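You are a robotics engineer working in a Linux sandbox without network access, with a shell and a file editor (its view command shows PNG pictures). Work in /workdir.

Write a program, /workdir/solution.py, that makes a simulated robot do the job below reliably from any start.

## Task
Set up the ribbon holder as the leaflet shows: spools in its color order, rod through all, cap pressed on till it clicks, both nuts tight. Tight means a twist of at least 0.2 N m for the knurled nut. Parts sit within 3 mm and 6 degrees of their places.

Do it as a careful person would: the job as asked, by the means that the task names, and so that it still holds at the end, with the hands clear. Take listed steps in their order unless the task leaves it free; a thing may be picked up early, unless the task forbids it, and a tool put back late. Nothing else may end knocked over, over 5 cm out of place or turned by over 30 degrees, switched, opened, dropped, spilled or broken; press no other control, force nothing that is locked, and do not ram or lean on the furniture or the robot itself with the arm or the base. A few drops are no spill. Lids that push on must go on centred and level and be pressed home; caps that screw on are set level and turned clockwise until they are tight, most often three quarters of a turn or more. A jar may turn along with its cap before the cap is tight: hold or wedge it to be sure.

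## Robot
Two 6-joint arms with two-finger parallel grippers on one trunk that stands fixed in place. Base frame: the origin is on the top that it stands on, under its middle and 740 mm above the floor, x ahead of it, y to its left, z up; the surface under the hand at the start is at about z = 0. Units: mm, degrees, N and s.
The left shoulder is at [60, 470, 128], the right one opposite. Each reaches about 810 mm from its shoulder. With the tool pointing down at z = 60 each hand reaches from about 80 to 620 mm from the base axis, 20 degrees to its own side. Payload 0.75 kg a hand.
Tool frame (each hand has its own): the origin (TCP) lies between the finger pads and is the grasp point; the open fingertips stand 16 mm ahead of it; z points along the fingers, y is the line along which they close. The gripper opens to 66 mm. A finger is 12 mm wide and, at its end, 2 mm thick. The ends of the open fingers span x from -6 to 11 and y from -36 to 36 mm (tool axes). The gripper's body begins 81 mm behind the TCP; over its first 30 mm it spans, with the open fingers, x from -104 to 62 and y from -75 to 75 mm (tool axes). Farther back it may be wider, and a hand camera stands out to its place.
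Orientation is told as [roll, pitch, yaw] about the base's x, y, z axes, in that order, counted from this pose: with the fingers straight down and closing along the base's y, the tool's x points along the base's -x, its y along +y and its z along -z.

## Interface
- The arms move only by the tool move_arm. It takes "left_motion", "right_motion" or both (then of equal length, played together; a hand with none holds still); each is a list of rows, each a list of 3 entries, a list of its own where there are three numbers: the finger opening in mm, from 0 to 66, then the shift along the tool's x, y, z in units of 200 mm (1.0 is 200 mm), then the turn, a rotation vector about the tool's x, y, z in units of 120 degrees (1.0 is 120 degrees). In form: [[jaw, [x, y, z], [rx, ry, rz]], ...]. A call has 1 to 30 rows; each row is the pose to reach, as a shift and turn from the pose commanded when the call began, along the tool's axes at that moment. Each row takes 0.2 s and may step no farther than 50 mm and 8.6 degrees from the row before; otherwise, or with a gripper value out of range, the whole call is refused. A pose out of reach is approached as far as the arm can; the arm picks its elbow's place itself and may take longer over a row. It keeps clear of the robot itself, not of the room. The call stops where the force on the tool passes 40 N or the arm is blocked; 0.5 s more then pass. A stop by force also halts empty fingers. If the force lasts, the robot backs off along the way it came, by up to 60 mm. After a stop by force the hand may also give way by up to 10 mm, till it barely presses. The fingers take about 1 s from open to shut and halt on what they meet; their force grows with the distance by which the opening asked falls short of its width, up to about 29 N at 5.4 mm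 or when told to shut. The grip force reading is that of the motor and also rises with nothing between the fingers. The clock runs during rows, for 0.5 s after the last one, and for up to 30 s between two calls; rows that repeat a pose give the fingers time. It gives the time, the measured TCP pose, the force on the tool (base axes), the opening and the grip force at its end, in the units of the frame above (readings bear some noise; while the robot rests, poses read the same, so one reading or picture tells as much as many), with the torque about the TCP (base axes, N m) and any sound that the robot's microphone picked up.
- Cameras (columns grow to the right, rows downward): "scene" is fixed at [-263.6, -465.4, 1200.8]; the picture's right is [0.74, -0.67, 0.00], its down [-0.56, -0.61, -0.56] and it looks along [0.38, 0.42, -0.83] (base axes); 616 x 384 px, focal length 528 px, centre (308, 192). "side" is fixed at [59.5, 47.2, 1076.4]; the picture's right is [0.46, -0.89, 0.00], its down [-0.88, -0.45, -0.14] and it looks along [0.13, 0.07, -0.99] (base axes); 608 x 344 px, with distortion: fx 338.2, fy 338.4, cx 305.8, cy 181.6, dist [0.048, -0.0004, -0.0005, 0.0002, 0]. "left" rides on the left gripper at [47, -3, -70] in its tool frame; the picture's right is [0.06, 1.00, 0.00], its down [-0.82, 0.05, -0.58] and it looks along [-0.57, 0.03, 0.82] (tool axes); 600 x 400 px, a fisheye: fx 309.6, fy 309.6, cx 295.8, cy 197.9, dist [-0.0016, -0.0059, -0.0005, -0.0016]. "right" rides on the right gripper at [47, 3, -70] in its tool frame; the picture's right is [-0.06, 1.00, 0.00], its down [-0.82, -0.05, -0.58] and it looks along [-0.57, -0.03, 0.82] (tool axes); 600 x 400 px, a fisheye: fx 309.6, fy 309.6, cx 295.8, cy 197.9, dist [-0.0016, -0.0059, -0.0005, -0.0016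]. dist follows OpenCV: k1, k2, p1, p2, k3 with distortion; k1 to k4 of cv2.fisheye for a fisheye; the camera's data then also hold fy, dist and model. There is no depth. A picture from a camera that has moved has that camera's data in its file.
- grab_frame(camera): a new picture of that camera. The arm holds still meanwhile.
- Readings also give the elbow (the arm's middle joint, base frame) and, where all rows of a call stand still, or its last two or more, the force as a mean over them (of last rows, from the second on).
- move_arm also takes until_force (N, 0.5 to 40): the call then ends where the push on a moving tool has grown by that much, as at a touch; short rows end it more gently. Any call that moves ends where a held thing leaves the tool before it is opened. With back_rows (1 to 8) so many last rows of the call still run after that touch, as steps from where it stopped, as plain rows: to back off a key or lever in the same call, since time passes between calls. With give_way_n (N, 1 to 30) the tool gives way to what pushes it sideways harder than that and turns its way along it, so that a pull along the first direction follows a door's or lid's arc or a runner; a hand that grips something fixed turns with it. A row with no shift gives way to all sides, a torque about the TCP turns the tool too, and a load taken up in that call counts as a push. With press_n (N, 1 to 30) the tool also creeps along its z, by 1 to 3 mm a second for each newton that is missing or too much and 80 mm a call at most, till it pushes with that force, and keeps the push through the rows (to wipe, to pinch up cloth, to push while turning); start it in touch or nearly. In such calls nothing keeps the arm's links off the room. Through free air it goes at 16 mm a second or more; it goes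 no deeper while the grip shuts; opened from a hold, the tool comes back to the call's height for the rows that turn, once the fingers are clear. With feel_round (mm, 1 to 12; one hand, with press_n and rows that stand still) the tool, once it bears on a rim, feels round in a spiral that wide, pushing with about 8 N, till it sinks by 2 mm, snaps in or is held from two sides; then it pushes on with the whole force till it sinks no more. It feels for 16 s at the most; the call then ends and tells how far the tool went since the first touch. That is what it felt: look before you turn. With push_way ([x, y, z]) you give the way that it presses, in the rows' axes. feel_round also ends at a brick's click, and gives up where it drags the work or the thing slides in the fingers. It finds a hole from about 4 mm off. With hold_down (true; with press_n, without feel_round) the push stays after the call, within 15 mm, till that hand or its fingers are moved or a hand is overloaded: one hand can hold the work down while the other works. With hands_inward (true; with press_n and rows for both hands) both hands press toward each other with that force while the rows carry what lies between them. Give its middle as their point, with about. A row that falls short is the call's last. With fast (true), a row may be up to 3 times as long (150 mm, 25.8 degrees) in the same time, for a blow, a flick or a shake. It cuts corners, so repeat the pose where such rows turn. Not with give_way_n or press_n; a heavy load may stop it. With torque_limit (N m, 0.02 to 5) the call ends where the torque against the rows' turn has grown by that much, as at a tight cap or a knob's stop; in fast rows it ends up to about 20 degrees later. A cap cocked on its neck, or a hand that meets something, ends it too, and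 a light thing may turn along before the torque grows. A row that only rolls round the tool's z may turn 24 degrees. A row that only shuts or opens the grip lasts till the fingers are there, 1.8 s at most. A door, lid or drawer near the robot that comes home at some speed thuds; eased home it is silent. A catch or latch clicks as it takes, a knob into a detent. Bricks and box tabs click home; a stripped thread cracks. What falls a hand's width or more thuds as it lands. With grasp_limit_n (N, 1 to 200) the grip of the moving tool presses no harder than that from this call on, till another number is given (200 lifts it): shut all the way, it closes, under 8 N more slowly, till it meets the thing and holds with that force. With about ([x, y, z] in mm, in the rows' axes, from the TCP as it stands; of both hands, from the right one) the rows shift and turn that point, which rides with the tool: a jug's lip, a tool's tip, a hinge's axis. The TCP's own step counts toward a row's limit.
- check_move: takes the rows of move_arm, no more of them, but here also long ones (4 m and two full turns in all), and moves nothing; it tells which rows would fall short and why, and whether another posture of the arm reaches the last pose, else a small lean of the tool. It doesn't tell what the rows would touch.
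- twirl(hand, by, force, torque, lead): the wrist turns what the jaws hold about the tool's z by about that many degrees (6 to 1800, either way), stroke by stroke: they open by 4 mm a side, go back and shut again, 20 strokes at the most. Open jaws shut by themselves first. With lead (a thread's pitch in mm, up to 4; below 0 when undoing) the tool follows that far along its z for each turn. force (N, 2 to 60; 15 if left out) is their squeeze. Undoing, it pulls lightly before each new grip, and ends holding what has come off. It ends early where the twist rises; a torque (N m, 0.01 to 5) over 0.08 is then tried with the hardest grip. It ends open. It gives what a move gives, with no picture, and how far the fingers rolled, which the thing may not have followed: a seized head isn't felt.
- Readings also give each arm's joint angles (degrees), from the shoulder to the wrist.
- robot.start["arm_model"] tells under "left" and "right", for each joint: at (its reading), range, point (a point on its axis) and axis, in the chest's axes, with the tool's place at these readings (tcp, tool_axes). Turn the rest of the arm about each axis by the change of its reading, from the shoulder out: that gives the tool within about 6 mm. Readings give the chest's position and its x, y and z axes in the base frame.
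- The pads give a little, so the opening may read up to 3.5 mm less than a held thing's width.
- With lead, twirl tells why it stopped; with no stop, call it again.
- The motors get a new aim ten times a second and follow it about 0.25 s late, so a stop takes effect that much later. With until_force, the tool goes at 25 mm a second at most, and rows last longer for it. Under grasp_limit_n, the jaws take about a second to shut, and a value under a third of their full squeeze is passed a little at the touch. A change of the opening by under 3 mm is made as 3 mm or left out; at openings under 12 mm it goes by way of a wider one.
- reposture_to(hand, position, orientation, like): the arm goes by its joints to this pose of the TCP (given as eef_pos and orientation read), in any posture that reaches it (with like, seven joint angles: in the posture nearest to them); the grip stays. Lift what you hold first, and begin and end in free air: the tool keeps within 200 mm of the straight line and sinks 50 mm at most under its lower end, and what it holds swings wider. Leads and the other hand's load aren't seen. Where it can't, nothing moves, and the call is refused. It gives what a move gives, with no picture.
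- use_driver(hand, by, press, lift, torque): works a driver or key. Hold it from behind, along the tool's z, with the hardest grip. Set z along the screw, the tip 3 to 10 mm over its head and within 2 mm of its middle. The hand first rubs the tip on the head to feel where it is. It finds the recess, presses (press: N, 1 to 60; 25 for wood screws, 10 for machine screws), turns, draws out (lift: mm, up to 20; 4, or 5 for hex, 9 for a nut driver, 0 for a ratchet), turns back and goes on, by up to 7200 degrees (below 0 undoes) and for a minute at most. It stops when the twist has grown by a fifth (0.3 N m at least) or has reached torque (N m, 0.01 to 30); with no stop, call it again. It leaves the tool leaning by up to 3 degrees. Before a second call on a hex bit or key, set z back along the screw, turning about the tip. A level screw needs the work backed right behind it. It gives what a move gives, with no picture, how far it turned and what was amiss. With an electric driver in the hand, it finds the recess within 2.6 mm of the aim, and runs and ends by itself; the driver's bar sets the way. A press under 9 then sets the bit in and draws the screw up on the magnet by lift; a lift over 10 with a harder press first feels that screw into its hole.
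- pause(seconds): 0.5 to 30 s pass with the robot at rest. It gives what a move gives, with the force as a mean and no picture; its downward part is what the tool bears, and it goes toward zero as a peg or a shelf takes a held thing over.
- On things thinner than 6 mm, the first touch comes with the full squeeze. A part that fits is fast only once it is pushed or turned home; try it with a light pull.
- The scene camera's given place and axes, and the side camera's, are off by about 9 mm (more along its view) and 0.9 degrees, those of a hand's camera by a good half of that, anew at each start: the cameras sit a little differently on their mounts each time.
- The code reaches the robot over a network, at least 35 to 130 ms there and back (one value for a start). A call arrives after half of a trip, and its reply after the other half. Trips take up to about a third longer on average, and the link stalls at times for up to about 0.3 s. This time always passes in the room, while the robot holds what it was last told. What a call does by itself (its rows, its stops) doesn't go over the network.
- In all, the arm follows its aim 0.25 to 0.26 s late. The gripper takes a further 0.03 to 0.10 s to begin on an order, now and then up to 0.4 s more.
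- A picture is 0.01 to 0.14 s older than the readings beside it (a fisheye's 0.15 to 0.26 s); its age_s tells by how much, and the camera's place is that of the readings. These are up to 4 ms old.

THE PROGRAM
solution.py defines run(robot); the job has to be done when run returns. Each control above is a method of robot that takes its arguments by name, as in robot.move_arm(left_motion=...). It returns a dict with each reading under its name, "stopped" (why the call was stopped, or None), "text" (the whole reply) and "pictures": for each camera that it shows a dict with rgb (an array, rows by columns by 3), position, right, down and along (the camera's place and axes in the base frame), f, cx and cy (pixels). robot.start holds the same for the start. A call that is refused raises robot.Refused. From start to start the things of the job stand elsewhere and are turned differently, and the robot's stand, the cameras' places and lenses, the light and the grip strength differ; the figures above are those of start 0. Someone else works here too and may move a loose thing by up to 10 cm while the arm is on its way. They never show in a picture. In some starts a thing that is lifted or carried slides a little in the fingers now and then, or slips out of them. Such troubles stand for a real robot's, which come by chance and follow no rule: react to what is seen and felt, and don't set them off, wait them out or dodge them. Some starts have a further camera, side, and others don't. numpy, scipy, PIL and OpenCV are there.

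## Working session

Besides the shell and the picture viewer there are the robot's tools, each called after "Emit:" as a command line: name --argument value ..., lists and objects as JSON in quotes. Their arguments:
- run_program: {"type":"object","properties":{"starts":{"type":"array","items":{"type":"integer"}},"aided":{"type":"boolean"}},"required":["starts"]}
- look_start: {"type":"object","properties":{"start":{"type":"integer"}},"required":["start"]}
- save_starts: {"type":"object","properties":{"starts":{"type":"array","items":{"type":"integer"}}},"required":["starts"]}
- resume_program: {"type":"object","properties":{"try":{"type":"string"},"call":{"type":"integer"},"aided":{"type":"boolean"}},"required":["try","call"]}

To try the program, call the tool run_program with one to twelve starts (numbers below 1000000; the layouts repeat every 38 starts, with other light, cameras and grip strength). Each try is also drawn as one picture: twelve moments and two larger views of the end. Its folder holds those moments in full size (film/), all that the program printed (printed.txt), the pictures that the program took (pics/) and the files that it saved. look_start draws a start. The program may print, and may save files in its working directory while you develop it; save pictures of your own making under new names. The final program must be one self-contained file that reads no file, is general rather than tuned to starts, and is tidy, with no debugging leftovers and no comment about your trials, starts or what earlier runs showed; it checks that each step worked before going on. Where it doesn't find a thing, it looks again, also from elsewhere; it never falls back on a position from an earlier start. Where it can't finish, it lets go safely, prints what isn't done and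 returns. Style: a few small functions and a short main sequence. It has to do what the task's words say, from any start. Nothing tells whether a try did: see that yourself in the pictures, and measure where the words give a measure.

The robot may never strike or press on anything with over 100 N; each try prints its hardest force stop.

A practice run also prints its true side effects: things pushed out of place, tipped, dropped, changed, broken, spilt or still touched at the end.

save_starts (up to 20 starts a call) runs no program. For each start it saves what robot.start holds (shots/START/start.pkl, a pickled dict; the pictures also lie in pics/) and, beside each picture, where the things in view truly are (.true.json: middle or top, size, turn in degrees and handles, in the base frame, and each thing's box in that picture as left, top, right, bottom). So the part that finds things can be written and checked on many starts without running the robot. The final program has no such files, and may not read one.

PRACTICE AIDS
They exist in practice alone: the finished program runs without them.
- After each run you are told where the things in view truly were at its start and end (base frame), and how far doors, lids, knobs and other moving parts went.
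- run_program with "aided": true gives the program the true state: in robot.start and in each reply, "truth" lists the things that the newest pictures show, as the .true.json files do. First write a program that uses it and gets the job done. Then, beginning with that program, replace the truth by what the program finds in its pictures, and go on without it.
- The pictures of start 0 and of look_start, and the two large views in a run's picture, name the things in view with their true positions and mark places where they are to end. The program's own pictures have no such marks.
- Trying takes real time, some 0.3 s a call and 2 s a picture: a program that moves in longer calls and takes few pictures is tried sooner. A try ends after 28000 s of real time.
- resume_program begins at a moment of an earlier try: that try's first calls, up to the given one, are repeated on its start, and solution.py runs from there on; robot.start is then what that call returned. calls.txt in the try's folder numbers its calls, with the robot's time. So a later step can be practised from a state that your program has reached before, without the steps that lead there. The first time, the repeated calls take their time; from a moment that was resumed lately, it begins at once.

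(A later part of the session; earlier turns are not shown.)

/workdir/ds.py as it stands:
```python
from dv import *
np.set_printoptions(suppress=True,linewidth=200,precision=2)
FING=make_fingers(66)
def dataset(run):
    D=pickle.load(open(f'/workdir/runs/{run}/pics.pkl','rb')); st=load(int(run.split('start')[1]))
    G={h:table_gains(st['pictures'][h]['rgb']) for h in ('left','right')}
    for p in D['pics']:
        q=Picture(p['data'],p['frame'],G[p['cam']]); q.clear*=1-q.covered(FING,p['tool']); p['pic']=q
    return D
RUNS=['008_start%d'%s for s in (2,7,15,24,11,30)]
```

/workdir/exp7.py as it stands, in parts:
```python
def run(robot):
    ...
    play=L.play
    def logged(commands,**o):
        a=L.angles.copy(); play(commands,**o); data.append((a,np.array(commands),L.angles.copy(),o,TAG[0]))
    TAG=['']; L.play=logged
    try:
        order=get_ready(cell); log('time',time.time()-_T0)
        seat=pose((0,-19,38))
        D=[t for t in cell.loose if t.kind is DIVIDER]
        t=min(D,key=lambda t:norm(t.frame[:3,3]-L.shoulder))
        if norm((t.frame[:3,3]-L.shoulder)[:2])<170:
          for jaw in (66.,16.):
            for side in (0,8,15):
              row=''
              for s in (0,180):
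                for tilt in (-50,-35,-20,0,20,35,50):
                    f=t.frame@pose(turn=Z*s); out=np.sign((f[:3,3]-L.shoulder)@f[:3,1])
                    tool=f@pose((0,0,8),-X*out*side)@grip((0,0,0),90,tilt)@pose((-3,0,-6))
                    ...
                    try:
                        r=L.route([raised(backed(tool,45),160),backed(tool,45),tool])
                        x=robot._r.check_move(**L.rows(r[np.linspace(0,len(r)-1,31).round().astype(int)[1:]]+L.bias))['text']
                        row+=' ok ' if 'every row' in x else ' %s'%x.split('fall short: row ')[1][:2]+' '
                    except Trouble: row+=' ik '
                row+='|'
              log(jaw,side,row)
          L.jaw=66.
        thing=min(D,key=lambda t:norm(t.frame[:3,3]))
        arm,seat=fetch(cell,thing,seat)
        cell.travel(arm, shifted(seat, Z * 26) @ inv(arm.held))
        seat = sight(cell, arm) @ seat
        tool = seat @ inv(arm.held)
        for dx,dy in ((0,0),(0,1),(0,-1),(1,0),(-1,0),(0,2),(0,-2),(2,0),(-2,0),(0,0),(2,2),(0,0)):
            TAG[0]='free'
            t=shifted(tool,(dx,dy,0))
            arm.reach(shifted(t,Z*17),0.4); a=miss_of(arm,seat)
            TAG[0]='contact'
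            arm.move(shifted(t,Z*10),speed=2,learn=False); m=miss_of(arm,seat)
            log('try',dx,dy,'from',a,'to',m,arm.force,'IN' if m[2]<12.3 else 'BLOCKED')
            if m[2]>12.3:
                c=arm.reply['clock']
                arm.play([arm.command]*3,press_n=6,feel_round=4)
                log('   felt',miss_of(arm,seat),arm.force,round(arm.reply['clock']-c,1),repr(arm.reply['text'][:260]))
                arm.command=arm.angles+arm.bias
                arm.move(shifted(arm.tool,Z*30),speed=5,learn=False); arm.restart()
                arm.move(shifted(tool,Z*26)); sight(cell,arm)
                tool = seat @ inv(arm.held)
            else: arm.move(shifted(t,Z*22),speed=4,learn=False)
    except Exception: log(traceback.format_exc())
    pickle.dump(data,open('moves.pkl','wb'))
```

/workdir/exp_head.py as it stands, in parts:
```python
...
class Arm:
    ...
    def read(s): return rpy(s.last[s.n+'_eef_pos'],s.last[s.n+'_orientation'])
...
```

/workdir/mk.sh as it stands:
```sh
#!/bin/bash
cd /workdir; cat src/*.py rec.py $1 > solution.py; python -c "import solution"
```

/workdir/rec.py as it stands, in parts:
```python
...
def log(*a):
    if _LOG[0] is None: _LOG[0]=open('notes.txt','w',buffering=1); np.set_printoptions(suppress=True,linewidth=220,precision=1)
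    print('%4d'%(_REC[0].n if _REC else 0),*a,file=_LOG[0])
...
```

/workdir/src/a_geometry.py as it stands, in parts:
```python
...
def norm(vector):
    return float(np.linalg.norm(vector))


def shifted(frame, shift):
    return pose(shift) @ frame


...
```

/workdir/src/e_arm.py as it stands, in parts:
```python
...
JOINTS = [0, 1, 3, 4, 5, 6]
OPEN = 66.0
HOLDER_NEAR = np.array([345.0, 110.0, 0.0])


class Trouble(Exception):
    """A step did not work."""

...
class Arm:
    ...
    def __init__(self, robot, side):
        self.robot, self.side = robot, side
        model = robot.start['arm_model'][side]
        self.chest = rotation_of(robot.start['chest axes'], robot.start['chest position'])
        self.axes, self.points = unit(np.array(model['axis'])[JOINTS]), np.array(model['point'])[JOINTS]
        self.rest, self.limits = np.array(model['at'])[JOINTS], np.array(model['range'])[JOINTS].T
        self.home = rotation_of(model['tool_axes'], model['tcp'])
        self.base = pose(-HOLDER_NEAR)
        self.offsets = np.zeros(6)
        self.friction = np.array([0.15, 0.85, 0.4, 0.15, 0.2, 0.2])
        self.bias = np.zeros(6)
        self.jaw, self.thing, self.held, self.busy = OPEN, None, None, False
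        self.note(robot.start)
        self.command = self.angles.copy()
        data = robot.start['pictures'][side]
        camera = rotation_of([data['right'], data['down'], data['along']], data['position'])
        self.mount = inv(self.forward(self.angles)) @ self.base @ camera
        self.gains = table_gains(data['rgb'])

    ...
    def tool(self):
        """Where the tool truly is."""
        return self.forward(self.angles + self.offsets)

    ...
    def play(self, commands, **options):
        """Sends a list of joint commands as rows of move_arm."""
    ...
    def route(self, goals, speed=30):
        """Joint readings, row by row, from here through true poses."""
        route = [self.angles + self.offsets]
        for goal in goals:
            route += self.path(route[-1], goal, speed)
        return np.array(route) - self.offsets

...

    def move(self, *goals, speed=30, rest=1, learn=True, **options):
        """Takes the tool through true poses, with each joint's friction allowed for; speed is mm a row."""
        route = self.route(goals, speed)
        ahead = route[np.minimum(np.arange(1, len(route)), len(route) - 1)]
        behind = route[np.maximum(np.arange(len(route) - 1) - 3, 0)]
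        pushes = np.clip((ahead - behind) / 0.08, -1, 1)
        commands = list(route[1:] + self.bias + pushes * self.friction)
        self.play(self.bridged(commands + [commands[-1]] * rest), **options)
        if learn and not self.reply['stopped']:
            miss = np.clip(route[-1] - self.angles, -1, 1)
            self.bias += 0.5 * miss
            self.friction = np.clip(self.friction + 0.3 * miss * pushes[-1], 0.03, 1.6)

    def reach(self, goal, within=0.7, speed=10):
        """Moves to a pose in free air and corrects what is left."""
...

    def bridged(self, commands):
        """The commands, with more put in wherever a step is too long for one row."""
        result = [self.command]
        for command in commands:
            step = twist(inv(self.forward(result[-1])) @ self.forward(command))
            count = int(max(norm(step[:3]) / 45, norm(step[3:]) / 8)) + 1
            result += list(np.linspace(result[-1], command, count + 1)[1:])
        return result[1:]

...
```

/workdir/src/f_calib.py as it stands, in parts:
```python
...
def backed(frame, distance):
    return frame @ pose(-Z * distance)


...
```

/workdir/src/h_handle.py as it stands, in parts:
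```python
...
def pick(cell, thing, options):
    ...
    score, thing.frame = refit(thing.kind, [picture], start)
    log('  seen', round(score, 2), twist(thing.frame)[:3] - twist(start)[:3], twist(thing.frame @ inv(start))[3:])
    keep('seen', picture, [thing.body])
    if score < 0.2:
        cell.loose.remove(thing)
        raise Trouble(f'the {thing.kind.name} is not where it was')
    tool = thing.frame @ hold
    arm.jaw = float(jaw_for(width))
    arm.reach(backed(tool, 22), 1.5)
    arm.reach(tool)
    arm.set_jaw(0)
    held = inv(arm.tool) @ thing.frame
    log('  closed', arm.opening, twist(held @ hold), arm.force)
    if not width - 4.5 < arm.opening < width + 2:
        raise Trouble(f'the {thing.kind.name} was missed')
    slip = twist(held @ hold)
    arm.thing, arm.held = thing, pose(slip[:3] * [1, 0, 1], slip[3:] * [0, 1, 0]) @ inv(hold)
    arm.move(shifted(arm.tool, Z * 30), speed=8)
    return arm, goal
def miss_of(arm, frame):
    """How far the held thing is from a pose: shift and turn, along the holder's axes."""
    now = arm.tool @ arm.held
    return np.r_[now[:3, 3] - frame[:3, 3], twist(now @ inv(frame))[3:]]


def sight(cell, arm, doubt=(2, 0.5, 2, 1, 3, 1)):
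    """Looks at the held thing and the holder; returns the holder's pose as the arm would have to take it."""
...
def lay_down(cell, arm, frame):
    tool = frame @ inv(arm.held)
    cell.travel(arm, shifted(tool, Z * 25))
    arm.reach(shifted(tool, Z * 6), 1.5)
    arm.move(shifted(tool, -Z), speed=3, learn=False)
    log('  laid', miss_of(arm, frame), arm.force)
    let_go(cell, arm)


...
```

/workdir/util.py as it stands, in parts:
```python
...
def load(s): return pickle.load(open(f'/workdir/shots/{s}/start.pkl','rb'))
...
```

```bash
cd /workdir && cat runs/013_start0/notes.txt; cat > t30.py <<'EOF'
from ds import *
for run in ('012_start0','012_start2'):
    M=pickle.load(open(f'runs/{run}/moves.pkl','rb'))
    F=[m for m in M if m[4]=='free'][:14]
    for a,c,b,o,t in F: print(len(c),'cmd-start',(c[-1]-a)[:5],'moved',(b-a)[:5],'cmd-end',(c[-1]-b)[:5])
    print()
EOF
python t30.py
```

```text
   1 15 -25    ik    ik    ik    ik    ik    ik    ik 
   1 15 0   130b  170b  170b  170b  170b  160b  160b
   1 15 15   120b  150b  160b  150b  160b  150b  110b
   1 15 30   110b  140b  150b  150b  140b  130b  100b
   1 15 45   110b  140b  140b  140b  140b  130b  100b
   1 45 -25   150b  190b  210b  210b  210b  180b  210b
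   1 45 0   120b  160b  170b  170b  170b  160b  130b
   1 45 15   120b  150b  150b  150b  160b  140b  110b
   1 45 30   120b  140b  150b  150b  150b  130b  110b
   1 45 45   120b  140b  150b  150b  140b  130b  110b
   1 100 -25   110b  140b  150b  150b  150b  130b  160b
   1 100 0   110b  140b  130b  140b  140b  130b  100b
   1 100 15   110b   90b  100b  100b  100b  100b  100b
   1 100 30    90b   90b  100b  100b   90b  100b  110b
   1 100 45    90b  100b  100b  100b  100b  100b  110b
3 cmd-start [-0.12 -1.44  2.73 -0.08 -2.48] moved [-0.12 -0.01  2.49 -0.05 -2.31] cmd-end [-0.   -1.43  0.24 -0.03 -0.17]
2 cmd-start [ 0.19 -1.53  0.36 -0.05  0.63] moved [-0.    0.01  0.51  0.    0.38] cmd-end [ 0.19 -1.54 -0.14 -0.05  0.25]
2 cmd-start [ 0.27 -1.65 -0.7  -0.08 -0.26] moved [ 0.   -0.01  0.   -0.01 -0.17] cmd-end [ 0.27 -1.64 -0.7  -0.07 -0.09]
2 cmd-start [ 0.35 -1.75 -0.99 -0.09  0.4 ] moved [ 0.11 -0.05  0.02  0.03 -0.02] cmd-end [ 0.23 -1.7  -1.   -0.12  0.43]
2 cmd-start [ 0.04 -1.77 -1.3  -0.19  0.53] moved [-0.   -0.   -0.23 -0.    0.2 ] cmd-end [ 0.04 -1.76 -1.07 -0.19  0.34]
2 cmd-start [-0.67  0.21  0.35  1.69 -0.17] moved [-0.57  0.27  0.28  1.59 -0.04] cmd-end [-0.1  -0.06  0.08  0.11 -0.14]
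2 cmd-start [ 0.12  0.28 -0.31  0.12  0.01] moved [-0.    0.49 -0.02  0.01  0.  ] cmd-end [ 0.12 -0.22 -0.3   0.11  0.01]
2 cmd-start [ 0.14 -1.98 -0.17  0.13  0.01] moved [0.02 0.   0.03 0.16 0.14] cmd-end [ 0.12 -1.99 -0.2  -0.02 -0.13]
2 cmd-start [ 0.07 -2.07 -0.39 -0.16 -0.53] moved [-0.   -0.06  0.01 -0.06 -0.43] cmd-end [ 0.07 -2.01 -0.4  -0.11 -0.1 ]
2 cmd-start [ 0.07 -1.35 -0.44 -0.14  0.59] moved [-0.01  0.   -0.01 -0.11  0.12] cmd-end [ 0.09 -1.35 -0.43 -0.03  0.47]
2 cmd-start [ 0.52  0.07 -1.24 -0.19 -0.81] moved [ 0.71  0.35 -0.35 -0.2  -0.69] cmd-end [-0.19 -0.28 -0.89  0.01 -0.12]
2 cmd-start [-0.61 -1.81 -0.    0.13  0.19] moved [-0.49 -0.03  0.06  0.14 -0.01] cmd-end [-0.12 -1.79 -0.06 -0.01  0.2 ]
2 cmd-start [-0.03 -1.49 -0.43 -0.11  0.24] moved [-0.   -0.02  0.02 -0.    0.01] cmd-end [-0.03 -1.47 -0.45 -0.11  0.23]
2 cmd-start [ 0.01 -1.26 -0.56 -0.16  0.18] moved [ 0.02  0.   -0.02 -0.15  0.1 ] cmd-end [-0.   -1.26 -0.54 -0.01  0.08]

3 cmd-start [ 0.47  0.37  1.87 -0.29 -1.56] moved [ 0.36  0.43  2.24 -0.4  -1.77] cmd-end [ 0.11 -0.06 -0.36  0.11  0.21]
2 cmd-start [ 0.18 -0.5  -1.03  0.24  1.02] moved [-0.    0.02 -0.03  0.22  0.49] cmd-end [ 0.18 -0.52 -1.    0.02  0.53]
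2 cmd-start [ 0.25 -0.68 -1.54 -0.07  0.31] moved [-0.01  0.01 -0.34  0.07  0.13] cmd-end [ 0.27 -0.69 -1.2  -0.14  0.18]
2 cmd-start [ 0.35 -0.75 -1.47 -0.24 -0.09] moved [ 0.15  0.   -0.28 -0.09 -0.37] cmd-end [ 0.19 -0.76 -1.19 -0.16  0.28]
2 cmd-start [-0.   -0.78 -1.12 -0.17  0.75] moved [-0.01  0.01 -0.12 -0.22  0.28] cmd-end [ 0.   -0.78 -1.01  0.05  0.46]
2 cmd-start [-0.16 -2.42  0.73 -0.02 -0.98] moved [-0.   -0.16  0.69 -0.04 -0.77] cmd-end [-0.15 -2.25  0.03  0.02 -0.21]
2 cmd-start [-0.26 -2.75  0.4   0.06 -0.55] moved [-0.14 -0.47  0.68  0.09 -0.75] cmd-end [-0.13 -2.28 -0.28 -0.03  0.2 ]
2 cmd-start [ 0.02 -2.4  -1.31 -0.11  0.77] moved [-0.05 -0.09 -0.2  -0.1   0.41] cmd-end [ 0.07 -2.31 -1.11 -0.01  0.35]
2 cmd-start [ 0.18 -2.13 -0.81  0.06  0.02] moved [ 0.07 -0.04 -0.06 -0.04 -0.05] cmd-end [ 0.11 -2.09 -0.75  0.09  0.07]
2 cmd-start [ 0.29  0.53 -1.22 -0.05 -0.31] moved [ 0.05  0.63 -0.18  0.09 -0.4 ] cmd-end [ 0.24 -0.1  -1.04 -0.13  0.08]
2 cmd-start [ 0.27 -0.   -0.32 -0.25  0.24] moved [ 0.1   0.17 -0.   -0.09  0.03] cmd-end [ 0.16 -0.17 -0.32 -0.16  0.21]
2 cmd-start [-0.06 -1.84 -0.28 -0.17  0.14] moved [-0.01 -0.04  0.06 -0.11 -0.04] cmd-end [-0.05 -1.81 -0.34 -0.06  0.18]
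2 cmd-start [ 0.26 -2.21  2.28 -0.56 -3.17] moved [ 0.01 -0.12  2.08 -0.17 -2.8 ] cmd-end [ 0.26 -2.09  0.21 -0.38 -0.37]
2 cmd-start [ 0.31 -0.16 -1.01 -0.61 -0.28] moved [ 0.08  0.04  0.01 -0.32 -0.44] cmd-end [ 0.23 -0.2  -1.02 -0.28  0.16]
```

```bash
cd /workdir && python - <<'EOF'
s=open('src/e_arm.py').read()
s=s.replace('''        self.friction = np.array([0.15, 0.85, 0.4, 0.15, 0.2, 0.2])
        self.bias = np.zeros(6)
''','''        self.friction, self.bias = FRICTION.copy(), np.zeros(6)
''')
s=s.replace('''OPEN = 66.0
''','''OPEN = 66.0
# for each joint, in degrees: how far it trails its command, and the run-up and the tolerance of an exact move
FRICTION = np.array([0.17, 1.0, 0.55, 0.13, 0.22, 0.2])
RUN_UP = np.array([0.35, 0.5, 0.4, 0.4, 0.5, 0.6])
TOLERANCE = np.array([0.05, 0.13, 0.09, 0.1, 0.1, 0.15])
''')
a=s.index('    def move('); b=s.index('    def bridged(')
s=s[:a]+'''    def drive(self, route, learn=True, **options):
        """Follows joint readings, with each command ahead by the joint's friction, which it learns in free air."""
        anchor, push, commands = route[0], np.zeros(6), []
        for angles in route[1:]:
            moves = np.abs(angles - anchor) > 0.1
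            anchor, push = np.where(moves, angles, anchor), np.where(moves, np.sign(angles - anchor), push)
            commands.append(angles + self.bias + push * self.friction)
        self.play(self.bridged(commands + commands[-1:]), **options)
        if learn and not self.reply['stopped']:
            miss = np.clip(route[-1] - self.angles, -1, 1) * np.abs(push)
            far = np.ptp(route, axis=0)[:3].max() > 5
            self.bias += (0.6 if far else 0.4) * miss
            self.friction = np.clip(self.friction + (0.1 if far else 0.4) * miss * push, 0.3 * FRICTION, 2 * FRICTION)

    def move(self, *goals, speed=30, **options):
        """Takes the tool through true poses; speed is mm a row."""
        self.drive(self.route(goals, speed), **options)

    def poise(self, goal, onward, tries=5):
        """Comes exactly to a pose in free air: each joint that is off runs up anew, the way it will go on."""
        self.move(goal, speed=10)
        target = self.route([goal])[-1]
        way = np.where(self.route([shifted(goal, onward)])[-1] > target, 1, -1)
        off = np.ones(6, bool)
        for _ in range(tries):
            self.drive(np.array([self.angles] + [np.where(off, target - way * RUN_UP * part, self.angles)
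                                                 for part in (1, 1, 1, 0.67, 0.33, 0)]))
            off = np.abs(target - self.angles) > TOLERANCE
            if self.reply['stopped'] or not off.any():
                break
        log('  poise', _ + 1, self.tool[:3, 3] - goal[:3, 3], (100 * (target - self.angles)).round())

'''+s[b:]
open('src/e_arm.py','w').write(s)
s=open('src/h_handle.py').read()
s=s.replace('''    arm.reach(backed(tool, 22), 1.5)
    arm.reach(tool)
''','''    arm.poise(backed(tool, 25), 10 * tool[:3, 2], 2)
    arm.move(tool, speed=5)
''')
s=s.replace("arm.reach(shifted(tool, Z * 6), 1.5)","arm.poise(shifted(tool, Z * 10), -10 * Z, 1)")
open('src/h_handle.py','w').write(s)
s=open('exp7.py').read()
a=s.index("        t=min(D,key=lambda t:norm(t.frame[:3,3]-L.sh"); b=s.index("        thing=min(D")
s=s[:a]+s[b:]
a=s.index("        for dx,dy in"); b=s.index("    except Exception")
s=s[:a]+'''        for dx,dy in ((0,0),(0,0),(0,1),(0,-1),(1,0),(-1,0),(0,0),(0,0),(0,1.5),(0,-1.5),(1.5,0),(-1.5,0),(0,0),(0,0)):
            TAG[0]='free'
            t=shifted(tool,(dx,dy,0))
            arm.poise(shifted(t,Z*21),-10*Z); a=miss_of(arm,seat)
            TAG[0]='contact'
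            arm.move(shifted(t,Z*10),speed=2.5,learn=False); m=miss_of(arm,seat)
            log('try',dx,dy,'to',m,arm.force,'IN' if m[2]<12.3 else 'BLOCKED')
            arm.move(shifted(t,Z*26),speed=4,learn=False)
        sight(cell,arm)
'''+s[b:]
open('exp7.py','w').write(s)
EOF
./mk.sh exp7.py
```

```text
(no output)
```

Emit:
run_program --starts '[2,7]'

```text
start 2: the program ran to its end; ended at 391 s after 242 calls; force stops 0; side effects: rd divider3 is still touched; picture: runs/014_start2/film.png
truly, at the start (base frame, mm): spool divider middle [223.0, 330.0, 27.0], turned -98.0 degrees; spool divider middle [218.0, 296.0, 27.0], turned -98.0 degrees; spool divider middle [213.0, 262.0, 27.0], turned -98.0 degrees; spool divider middle [208.0, 229.0, 27.0], turned -98.0 degrees; small ribbon spool middle [162.0, -263.0, 33.0], turned -171.0 degrees; small ribbon spool middle [137.0, -100.0, 33.0], turned -171.0 degrees; small ribbon spool middle [171.0, -317.0, 33.0], turned -171.0 degrees; small ribbon spool middle [145.0, -154.0, 33.0], turned -171.0 degrees; small ribbon spool middle [154.0, -209.0, 33.0], turned -171.0 degrees; spool rod middle [382.0, -214.0, 22.0], turned 175.0 degrees; guide bar middle [420.0, 71.0, 6.0], turned 78.0 degrees; rod cap middle [447.0, 261.0, 11.0], turned -171.0 degrees; knurled nut middle [474.0, 390.0, 7.0], turned -97.0 degrees; knurled nut middle [288.0, 389.0, 7.0], turned -45.0 degrees; rod rest middle [383.0, -216.0, 12.0], turned -95.0 degrees; leaflet middle [593.0, 44.0, 133.0], turned -95.0 degrees
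truly, at the end (base frame, mm): spool divider middle [222.0, 330.0, 27.0], turned -98.0 degrees; spool divider middle [218.0, 296.0, 27.0], turned -98.0 degrees; spool divider middle [213.0, 263.0, 27.0], turned -98.0 degrees; spool divider middle [348.0, 90.0, 61.0], turned -90.0 degrees; small ribbon spool middle [162.0, -263.0, 33.0], turned -171.0 degrees; small ribbon spool middle [137.0, -100.0, 33.0], turned -171.0 degrees; small ribbon spool middle [171.0, -317.0, 33.0], turned -171.0 degrees; small ribbon spool middle [145.0, -154.0, 33.0], turned -171.0 degrees; small ribbon spool middle [154.0, -209.0, 33.0], turned -171.0 degrees; spool rod middle [382.0, -214.0, 22.0], turned 175.0 degrees; guide bar middle [420.0, 71.0, 6.0], turned 78.0 degrees; rod cap middle [447.0, 261.0, 11.0], turned -171.0 degrees; knurled nut middle [474.0, 390.0, 7.0], turned -97.0 degrees; knurled nut middle [288.0, 389.0, 7.0], turned -45.0 degrees; leaflet middle [593.0, 44.0, 133.0], turned -95.0 degrees; divider block middle [215.0, 279.0, 8.0], turned -98.0 degrees

start 7: the program ran to its end; ended at 368 s after 238 calls; force stops 0; side effects: rd divider3 is still touched; picture: runs/014_start7/film.png
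truly, at the start (base frame, mm): spool divider middle [177.0, 286.0, 27.0], turned -84.0 degrees; spool divider middle [180.0, 253.0, 27.0], turned -84.0 degrees; spool divider middle [184.0, 219.0, 27.0], turned -84.0 degrees; spool divider middle [187.0, 185.0, 27.0], turned -84.0 degrees; small ribbon spool middle [263.0, -266.0, 33.0], turned -169.0 degrees; small ribbon spool middle [232.0, -104.0, 33.0], turned -169.0 degrees; small ribbon spool middle [273.0, -320.0, 33.0], turned -169.0 degrees; small ribbon spool middle [242.0, -158.0, 33.0], turned -169.0 degrees; small ribbon spool middle [252.0, -212.0, 33.0], turned -169.0 degrees; spool rod middle [370.0, -149.0, 22.0], turned 172.0 degrees; guide bar middle [447.0, 149.0, 6.0], turned -87.0 degrees; rod cap middle [377.0, 344.0, 11.0], turned 160.0 degrees; knurled nut middle [406.0, 410.0, 7.0], turned -141.0 degrees; knurled nut middle [360.0, 470.0, 7.0], turned 110.0 degrees; rod rest middle [370.0, -151.0, 12.0], turned -98.0 degrees; spool cradle middle [251.0, -212.0, 7.0], turned -79.0 degrees
truly, at the end (base frame, mm): spool divider middle [177.0, 288.0, 27.0], turned -84.0 degrees; spool divider middle [180.0, 254.0, 27.0], turned -84.0 degrees; spool divider middle [184.0, 220.0, 27.0], turned -84.0 degrees; spool divider middle [346.0, 91.0, 60.0], turned -90.0 degrees; small ribbon spool middle [263.0, -266.0, 33.0], turned -169.0 degrees; small ribbon spool middle [232.0, -104.0, 33.0], turned -169.0 degrees; small ribbon spool middle [273.0, -320.0, 33.0], turned -169.0 degrees; small ribbon spool middle [242.0, -158.0, 33.0], turned -169.0 degrees; small ribbon spool middle [252.0, -212.0, 33.0], turned -169.0 degrees; spool rod middle [370.0, -149.0, 22.0], turned 172.0 degrees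; guide bar middle [447.0, 149.0, 6.0], turned -87.0 degrees; rod cap middle [377.0, 344.0, 11.0], turned 160.0 degrees; knurled nut middle [406.0, 410.0, 7.0], turned -141.0 degrees; knurled nut middle [360.0, 470.0, 7.0], turned 110.0 degrees; leaflet middle [579.0, 102.0, 133.0], turned -89.0 degrees; divider block middle [182.0, 237.0, 8.0], turned -84.0 degrees
```

```bash
cd /workdir && for s in 2 7; do sed -n '/ time/,$p' runs/014_start$s/notes.txt | cut -c1-200; done
```

```text
 113 time 152.420428276062
 114 pick divider left cost 6 [-136.6  119.3   46.3   13.6  179.4    0.5]
 120   seen 0.81 [ 0.  -0.3  0.1] [-0.   0.   0.5]
 123   poise 2 [ 0.   0.4 -1.7] [  2. -37.   3.   3.  -3. -18.]
 125   closed 3.0 [ 0.5 -0.2  2.2 -0.   0.2  0. ] [ 0.1 -0.5  6.2]
 130   sight 1.0 32 [ 0.1  0.1  0.1  0.1  0.1 -0. ] | holder 0.95 218 [-0.5 -0.1 -0.2  0.1  0.   0. ]
 136   poise 5 [ 0.5 -0.3  0.5] [ 2. -3. 16.  3. -8.  4.]
 137 try 0 0 to [-0.4  0.7  8.8  0.3  0.2 -0. ] [ 2.3 -2.   2.8] IN
 144   poise 5 [-0.9 -0.4 -0.7] [-17.  -9.   1.  12.  -5.   3.]
 145 try 0 0 to [-0.7 -0.3  8.9  0.1 -0.1 -0.2] [ 1.7 -2.5  2.3] IN
 152   poise 5 [-0.3 -0.4 -0.8] [  1.  -6.  -6. -15.  14. -12.]
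 153 try 0 1 to [-0.6  1.1 10.  -0.2 -0.1 -0.1] [ 0.5 -1.9  2.8] IN
 160   poise 5 [-0.5 -0.1  0.4] [ -2.  -8.  21.  -8. -35.  -1.]
 161 try 0 -1 to [ 1.  -3.3 13.7 -0.4 -0.3  0. ] [ 4.2 -6.3 13.7] BLOCKED
 168   poise 5 [ 0.1 -0.2 -0.7] [  9.  12. -33. -25.  51.   7.]
 169 try 1 0 to [ 0.8  0.   9.4 -0.1  0.2  0.1] [ 1.8 -1.1  3.5] IN
 176   poise 5 [-1.2  0.3  0.1] [  6.   3.  -4. -38. -22.   3.]
 177 try -1 0 to [ 0.8  0.1 12.2 -0.1 -0.4  0. ] [ 0.2 -1.5  5.6] IN
 182   poise 3 [ 0.3  0.3 -0. ] [ 5.  1. -2.  0.  2.  2.]
 183 try 0 0 to [ 0.5  0.4 11.4 -0.1 -0.1  0.1] [ 0.8 -2.   2.9] IN
 190   poise 5 [-0.3  1.2 -0.3] [  5.  -7.   5.   3. -37.  16.]
 191 try 0 0 to [ 2.  -3.7 13.6 -0.7 -0.4  0.3] [ 0.3 -3.1 11.9] BLOCKED
 198   poise 5 [ 0.7 -0.5  2.1] [  1.  -1.  45.   6. -41.  14.]
 199 try 0 1.5 to [-0.4  0.3 10.3 -0.1 -0.1 -0.2] [-0.9 -2.8  6.9] IN
 206   poise 5 [-0.5 -0.5  1.5] [ -2.  14.   7. -15. -10.   6.]
 207 try 0 -1.5 to [ 1.1 -2.3 13.  -0.2  0.   0.1] [ 1.7 -2.8 11.7] BLOCKED
 214   poise 5 [ 1.5  1.5 -1.7] [ 22.  -2. -30.   6.  36.  -9.]
 215 try 1.5 0 to [ 0.5 -0.1 11.1  0.1 -0.  -0.1] [ 0.9 -1.8  5.2] IN
 222   poise 5 [1.1 1.1 0.3] [16.  5. -3.  6. -3. -2.]
 223 try -1.5 0 to [-0.9 -0.1  9.9 -0.1 -0.2 -0. ] [ 1.4 -2.2  3.4] IN
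 230   poise 5 [-1.4  1.  -1.5] [ -1.   8. -43. -13.  14.  -5.]
 231 try 0 0 to [-0.6 -0.   7.6  0.3  0.3  0. ] [ 0.4 -0.2  3.2] IN
 238   poise 5 [-0.1  0.9  0.3] [  5.   1.   4.   3. -29.  15.]
 239 try 0 0 to [ 0.3 -0.4 11.3  0.1  0.  -0.1] [ 1.2 -2.8  5.8] IN
 242   sight 1.0 31 [-0.4  0.  -1.2  0.  -0.2 -0.1] | holder 0.95 229 [-0.5  0.1 -0.1  0.2 -0.   0.1]
 113 time 147.55576038360596
 114 pick divider left cost 6 [-153.    75.7   45.8   -9.9  179.7   -0.1]
 120   seen 0.73 [-4.4  0.   0.3] [-0.   0.  -0.5]
 123   poise 2 [0.3 0.6 0.6] [ 10.   7.   4.  -2. -21.  15.]
 125   closed 1.9 [ 0.3 -0.  -0.1 -0.1  0.1 -0. ] [-0.1  1.8  3.6]
 130   sight 0.87 13 [-0.2  0.2 -0.4  0.   0.2  0.2] | holder 0.86 351 [-0.2  0.4  0.   0.  -0.1 -0. ]
 136   poise 5 [-0.1  0.7 -1.1] [ -1.  -6. -12.  12.   1. -29.]
 137 try 0 0 to [ 0.2 -0.5  9.4  0.1  0.1  0.2] [ 1.7 -0.9  3.9] IN
 144   poise 5 [0.5 0.2 0.2] [ -1.   4.  -1.  19.   4. -11.]
 145 try 0 0 to [ 0.4 -0.1  8.5 -0.2 -0.   0.1] [ 2.  -1.2  4. ] IN
 152   poise 5 [-0.5  0.1  0.5] [  2.  -1.  12. -16. -30.  16.]
 153 try 0 1 to [ 0.9  0.8 11.2  0.1 -0.1  0.1] [ 2.3 -2.   3.5] IN
 160   poise 5 [ 0.6  1.  -0. ] [ 1.  5. -9. 31.  1. -8.]
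 161 try 0 -1 to [ 0.3 -1.5 10.4 -0.1  0.   0.1] [ 1.4 -1.9  3.6] IN
 168   poise 5 [0.  0.  0.5] [  7.   8.  -2. -16.   0.  12.]
 169 try 1 0 to [ 1.2 -0.8 12.8 -0.1 -0.2 -0.1] [ 0.3 -1.2  8. ] BLOCKED
 176   poise 5 [-0.2 -0.2  0.3] [-3.  5. -2. -1.  2. 11.]
 177 try -1 0 to [ 0.6 -0.1 11.2 -0.1 -0.2  0.1] [ 3.8 -2.6  5.8] IN
 181   poise 2 [-0.4  0.  -0.2] [-5.  1. -6.  2.  0.  4.]
 182 try 0 0 to [ 0.7 -0.1 11.1 -0.1 -0.2 -0.1] [-2.4  4.1  2.5] IN
 188   poise 4 [ 0.1  0.3 -1. ] [ 2. -7. -7.  3.  6. -7.]
 189 try 0 0 to [ 0.4 -0.1 11.7 -0.1 -0.2  0. ] [ 2.9 -1.8  3.9] IN
 195   poise 4 [-0.3 -0.2 -0.1] [ -4.   1.  -4.   1.   4. -10.]
 196 try 0 1.5 to [-0.   0.8 11.8 -0.2 -0.2 -0. ] [-1.1  1.6  4.7] IN
 203   poise 5 [ 0.1  0.2 -2. ] [  2.  -4. -34.   0.  47. -36.]
 204 try 0 -1.5 to [ 0.5 -1.7 15.  -0.4 -0.3 -0. ] [ 0.4 -0.1  7. ] BLOCKED
 211   poise 5 [0.9 0.1 1. ] [  3.   2.  16.  15.  -9. -11.]
 212 try 1.5 0 to [ 1.2  0.3  8.7  0.1  0.2 -0.3] [ 1.7 -1.3  3.5] IN
 219   poise 5 [ 0.6  0.8 -0.2] [  2.   1.  -6.  23.   2. -12.]
 220 try -1.5 0 to [-1.2 -0.5 12.1 -0.2 -0.  -0.1] [0.3 0.7 5.7] IN
 226   poise 4 [-0.3  0.   0.1] [-3.  2. -0.  1. -6. -9.]
 227 try 0 0 to [-0.6  0.3 12.5 -0.1 -0.1  0.1] [ 1.5 -1.3  2.3] BLOCKED
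 234   poise 5 [-0.1 -0.7  1.2] [-7.  9.  9.  5. -1.  2.]
 235 try 0 0 to [-0.1 -0.2 11.7 -0.1 -0.2 -0.1] [-2.1  1.7  2.5] IN
 238   sight 1.0 25 [-0.3  0.2 -0.7  0.8  3.5  0. ] | holder 0.85 392 [-0.1  0.4  0.2 -0.  -0.1  0.1]
```

```bash
cd /workdir && cat > t30.py <<'EOF'
from ds import *
M=pickle.load(open(f'runs/014_start2/moves.pkl','rb'))
F=[m for m in M if m[4]=='free'][12:42]
ref=F[0][2]
for j in (0,2,3,4):
    print('joint',j)
    for a,c,b,o,t in F[:19]: print('  start %5.2f'%(a-ref)[j],'cmds',(c-ref)[:,j],'end %5.2f'%(b-ref)[j], ' d %5.2f'%(c[-1]-b)[j])
EOF
python t30.py
```

```text
joint 0
  start -0.01 cmds [-0.08 -0.08] end  0.00  d -0.08
  start  0.00 cmds [-0.57 -0.57 -0.57 -0.19 -0.07  0.05  0.05] end -0.15  d  0.20
  start -0.15 cmds [-0.57 -0.57 -0.57 -0.12  0.    0.12  0.12] end -0.01  d  0.13
  start -0.01 cmds [-0.57 -0.57 -0.57 -0.16 -0.04  0.07  0.07] end -0.19  d  0.27
  start -0.19 cmds [-0.57 -0.57 -0.57 -0.06  0.06  0.18  0.18] end -0.06  d  0.23
  start -0.06 cmds [-0.01 -0.01 -0.01 -0.01 -0.01 -0.01 -0.01] end -0.07  d  0.06
  start -0.09 cmds [0.31 0.31] end -0.04  d  0.34
  start -0.04 cmds [-0.42 -0.42 -0.42  0.16  0.28  0.4   0.4 ] end  0.22  d  0.17
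  start  0.22 cmds [-0.42 -0.42 -0.42  0.05  0.17  0.28  0.28] end  0.05  d  0.23
  start  0.05 cmds [0.08 0.08 0.08 0.08 0.08 0.08 0.08] end  0.08  d  0.00
  start  0.08 cmds [0.12 0.12 0.12 0.12 0.12 0.12 0.12] end  0.09  d  0.03
  start  0.09 cmds [0.13 0.13 0.13 0.13 0.13 0.13 0.13] end  0.10  d  0.03
  start  0.17 cmds [-0.24 -0.24] end  0.16  d -0.40
  start  0.16 cmds [-0.79 -0.79 -0.79 -0.1   0.02  0.14  0.14] end  0.04  d  0.10
  start  0.04 cmds [-0.79 -0.79 -0.79 -0.2  -0.08  0.03  0.03] end -0.19  d  0.23
  start -0.19 cmds [-0.79 -0.79 -0.79 -0.12  0.    0.12  0.12] end  0.05  d  0.07
  start  0.05 cmds [-0.79 -0.79 -0.79 -0.23 -0.11  0.    0.  ] end -0.16  d  0.16
  start -0.16 cmds [-0.79 -0.79 -0.79 -0.18 -0.06  0.06  0.06] end -0.18  d  0.24
  start -0.16 cmds [0.33 0.33] end  0.16  d  0.16
joint 2
  start -0.47 cmds [0.41 0.41] end  0.00  d  0.41
  start  0.00 cmds [-0.36 -0.36 -0.36 -0.23  0.57  0.7   0.7 ] end  0.85  d -0.15
  start  0.85 cmds [-1.02 -1.02 -1.02  0.04  0.18  0.31  0.31] end  0.27  d  0.03
  start  0.27 cmds [-0.21 -0.21 -0.21 -0.21 -0.21 -0.21 -0.21] end  0.27  d -0.47
  start  0.27 cmds [-1.02 -1.02 -1.02  0.11  0.25  0.38  0.38] end  0.07  d  0.31
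  start  0.07 cmds [-1.02 -1.02 -1.02  0.34  0.48  0.61  0.61] end  0.42  d  0.19
  start -0.15 cmds [-0.54 -0.54] end -0.03  d -0.51
  start -0.03 cmds [-1.53 -1.53 -1.53 -0.22 -0.08  0.05  0.05] end  0.33  d -0.28
  start  0.33 cmds [-1.53 -1.53 -1.53 -0.6  -0.47 -0.33 -0.33] end  0.13  d -0.47
  start  0.13 cmds [-1.53 -1.53 -1.53 -0.83 -0.69 -0.56 -0.56] end -0.43  d -0.13
  start -0.43 cmds [-1.53 -1.53 -1.53 -0.6  -0.46 -0.33 -0.33] end -0.27  d -0.06
  start -0.27 cmds [-1.53 -1.53 -1.53 -0.51 -0.37 -0.24 -0.24] end -0.36  d  0.12
  start -0.59 cmds [-0. -0.] end  0.14  d -0.14
  start  0.14 cmds [-1.46 -1.46 -1.46 -0.44 -0.3  -0.17 -0.17] end  0.54  d -0.71
  start  0.54 cmds [-1.46 -1.46 -1.46 -0.94 -0.8  -0.67 -0.67] end -0.34  d -0.33
  start -0.34 cmds [-1.46 -1.46 -1.46 -0.73 -0.6  -0.46 -0.46] end -0.33  d -0.13
  start -0.33 cmds [-1.46 -1.46 -1.46 -0.53 -0.39 -0.26 -0.26] end -0.47  d  0.21
  start -0.47 cmds [-0.9  -0.9  -0.9  -0.22 -0.08  0.05  0.05] end  0.25  d -0.20
  start -0.97 cmds [0.16 0.16] end -0.23  d  0.39
joint 3
  start  0.13 cmds [0.08 0.08] end  0.00  d  0.08
  start  0.00 cmds [0.52 0.52 0.52 0.31 0.18 0.04 0.04] end  0.28  d -0.23
  start  0.28 cmds [ 0.52  0.52  0.52  0.15  0.01 -0.12 -0.12] end -0.07  d -0.05
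  start -0.07 cmds [ 0.52  0.52  0.52  0.26  0.13 -0.   -0.  ] end  0.13  d -0.14
  start  0.13 cmds [0.1 0.1 0.1 0.1 0.1 0.1 0.1] end  0.20  d -0.11
  start  0.20 cmds [ 0.52  0.52  0.52  0.21  0.08 -0.05 -0.05] end  0.22  d -0.28
  start  0.05 cmds [-0.03 -0.03] end  0.05  d -0.08
  start  0.05 cmds [ 0.52  0.52  0.52  0.09 -0.04 -0.18 -0.18] end  0.01  d -0.19
  start  0.01 cmds [-0.06 -0.06 -0.06 -0.06 -0.06 -0.06 -0.06] end  0.01  d -0.08
  start  0.01 cmds [-0.06 -0.06 -0.06 -0.06 -0.06 -0.06 -0.06] end -0.08  d  0.02
  start -0.08 cmds [ 0.52  0.52  0.52  0.14  0.   -0.13 -0.13] end  0.15  d -0.28
  start  0.15 cmds [0.05 0.05 0.05 0.05 0.05 0.05 0.05] end  0.16  d -0.11
  start -0.04 cmds [0.12 0.12] end  0.03  d  0.10
  start  0.03 cmds [ 0.56  0.56  0.56  0.07 -0.06 -0.19 -0.19] end -0.19  d -0.00
  start -0.19 cmds [0.56 0.56 0.56 0.28 0.15 0.02 0.02] end -0.05  d  0.06
  start -0.05 cmds [0.57 0.57 0.57 0.36 0.23 0.1  0.1 ] end  0.01  d  0.09
  start  0.01 cmds [0.1 0.1 0.1 0.1 0.1 0.1 0.1] end  0.14  d -0.04
  start  0.14 cmds [0.23 0.23 0.23 0.23 0.23 0.23 0.23] end  0.32  d -0.09
  start  0.05 cmds [0.16 0.16] end  0.24  d -0.08
joint 4
  start  1.04 cmds [-0.31 -0.31] end  0.00  d -0.31
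  start  0.00 cmds [ 0.87  0.87  0.87 -0.   -0.17 -0.34 -0.34] end -0.56  d  0.22
  start -0.56 cmds [0.87 0.87 0.87 0.41 0.24 0.08 0.08] end  0.04  d  0.04
  start  0.04 cmds [0.27 0.27 0.27 0.27 0.27 0.27 0.27] end  0.37  d -0.10
  start  0.37 cmds [0.69 0.69 0.69 0.53 0.18 0.01 0.01] end  0.57  d -0.56
  start  0.57 cmds [ 0.03  0.03  0.03 -0.14 -0.31 -0.47 -0.47] end -0.18  d -0.29
  start  0.91 cmds [-0.15 -0.15] end -0.48  d  0.33
  start -0.48 cmds [1.07 1.07 1.07 0.7  0.53 0.36 0.36] end  0.22  d  0.14
  start  0.22 cmds [0.5 0.5 0.5 0.5 0.5 0.5 0.5] end  0.24  d  0.26
  start  0.24 cmds [0.52 0.52 0.52 0.52 0.52 0.52 0.52] end  0.64  d -0.12
  start  0.64 cmds [0.95 0.95 0.95 0.66 0.49 0.32 0.32] end  0.42  d -0.10
  start  0.42 cmds [1.07 1.07 1.07 0.46 0.29 0.12 0.12] end  0.52  d -0.40
  start  0.81 cmds [-0.19 -0.19] end -0.05  d -0.14
  start -0.05 cmds [ 1.05  1.05  1.05  0.3   0.13 -0.03 -0.03] end -0.24  d  0.21
  start -0.24 cmds [1.05 1.05 1.05 0.61 0.44 0.27 0.27] end  0.35  d -0.07
  start  0.35 cmds [1.05 1.05 1.05 0.44 0.27 0.11 0.11] end  0.33  d -0.22
  start  0.33 cmds [ 1.05  1.05  1.05  0.29  0.12 -0.05 -0.05] end  0.53  d -0.57
  start  0.53 cmds [ 1.04  1.04  1.04 -0.01 -0.18 -0.34 -0.34] end -0.37  d  0.03
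  start  1.32 cmds [-0.08 -0.08] end  0.34  d -0.43
```

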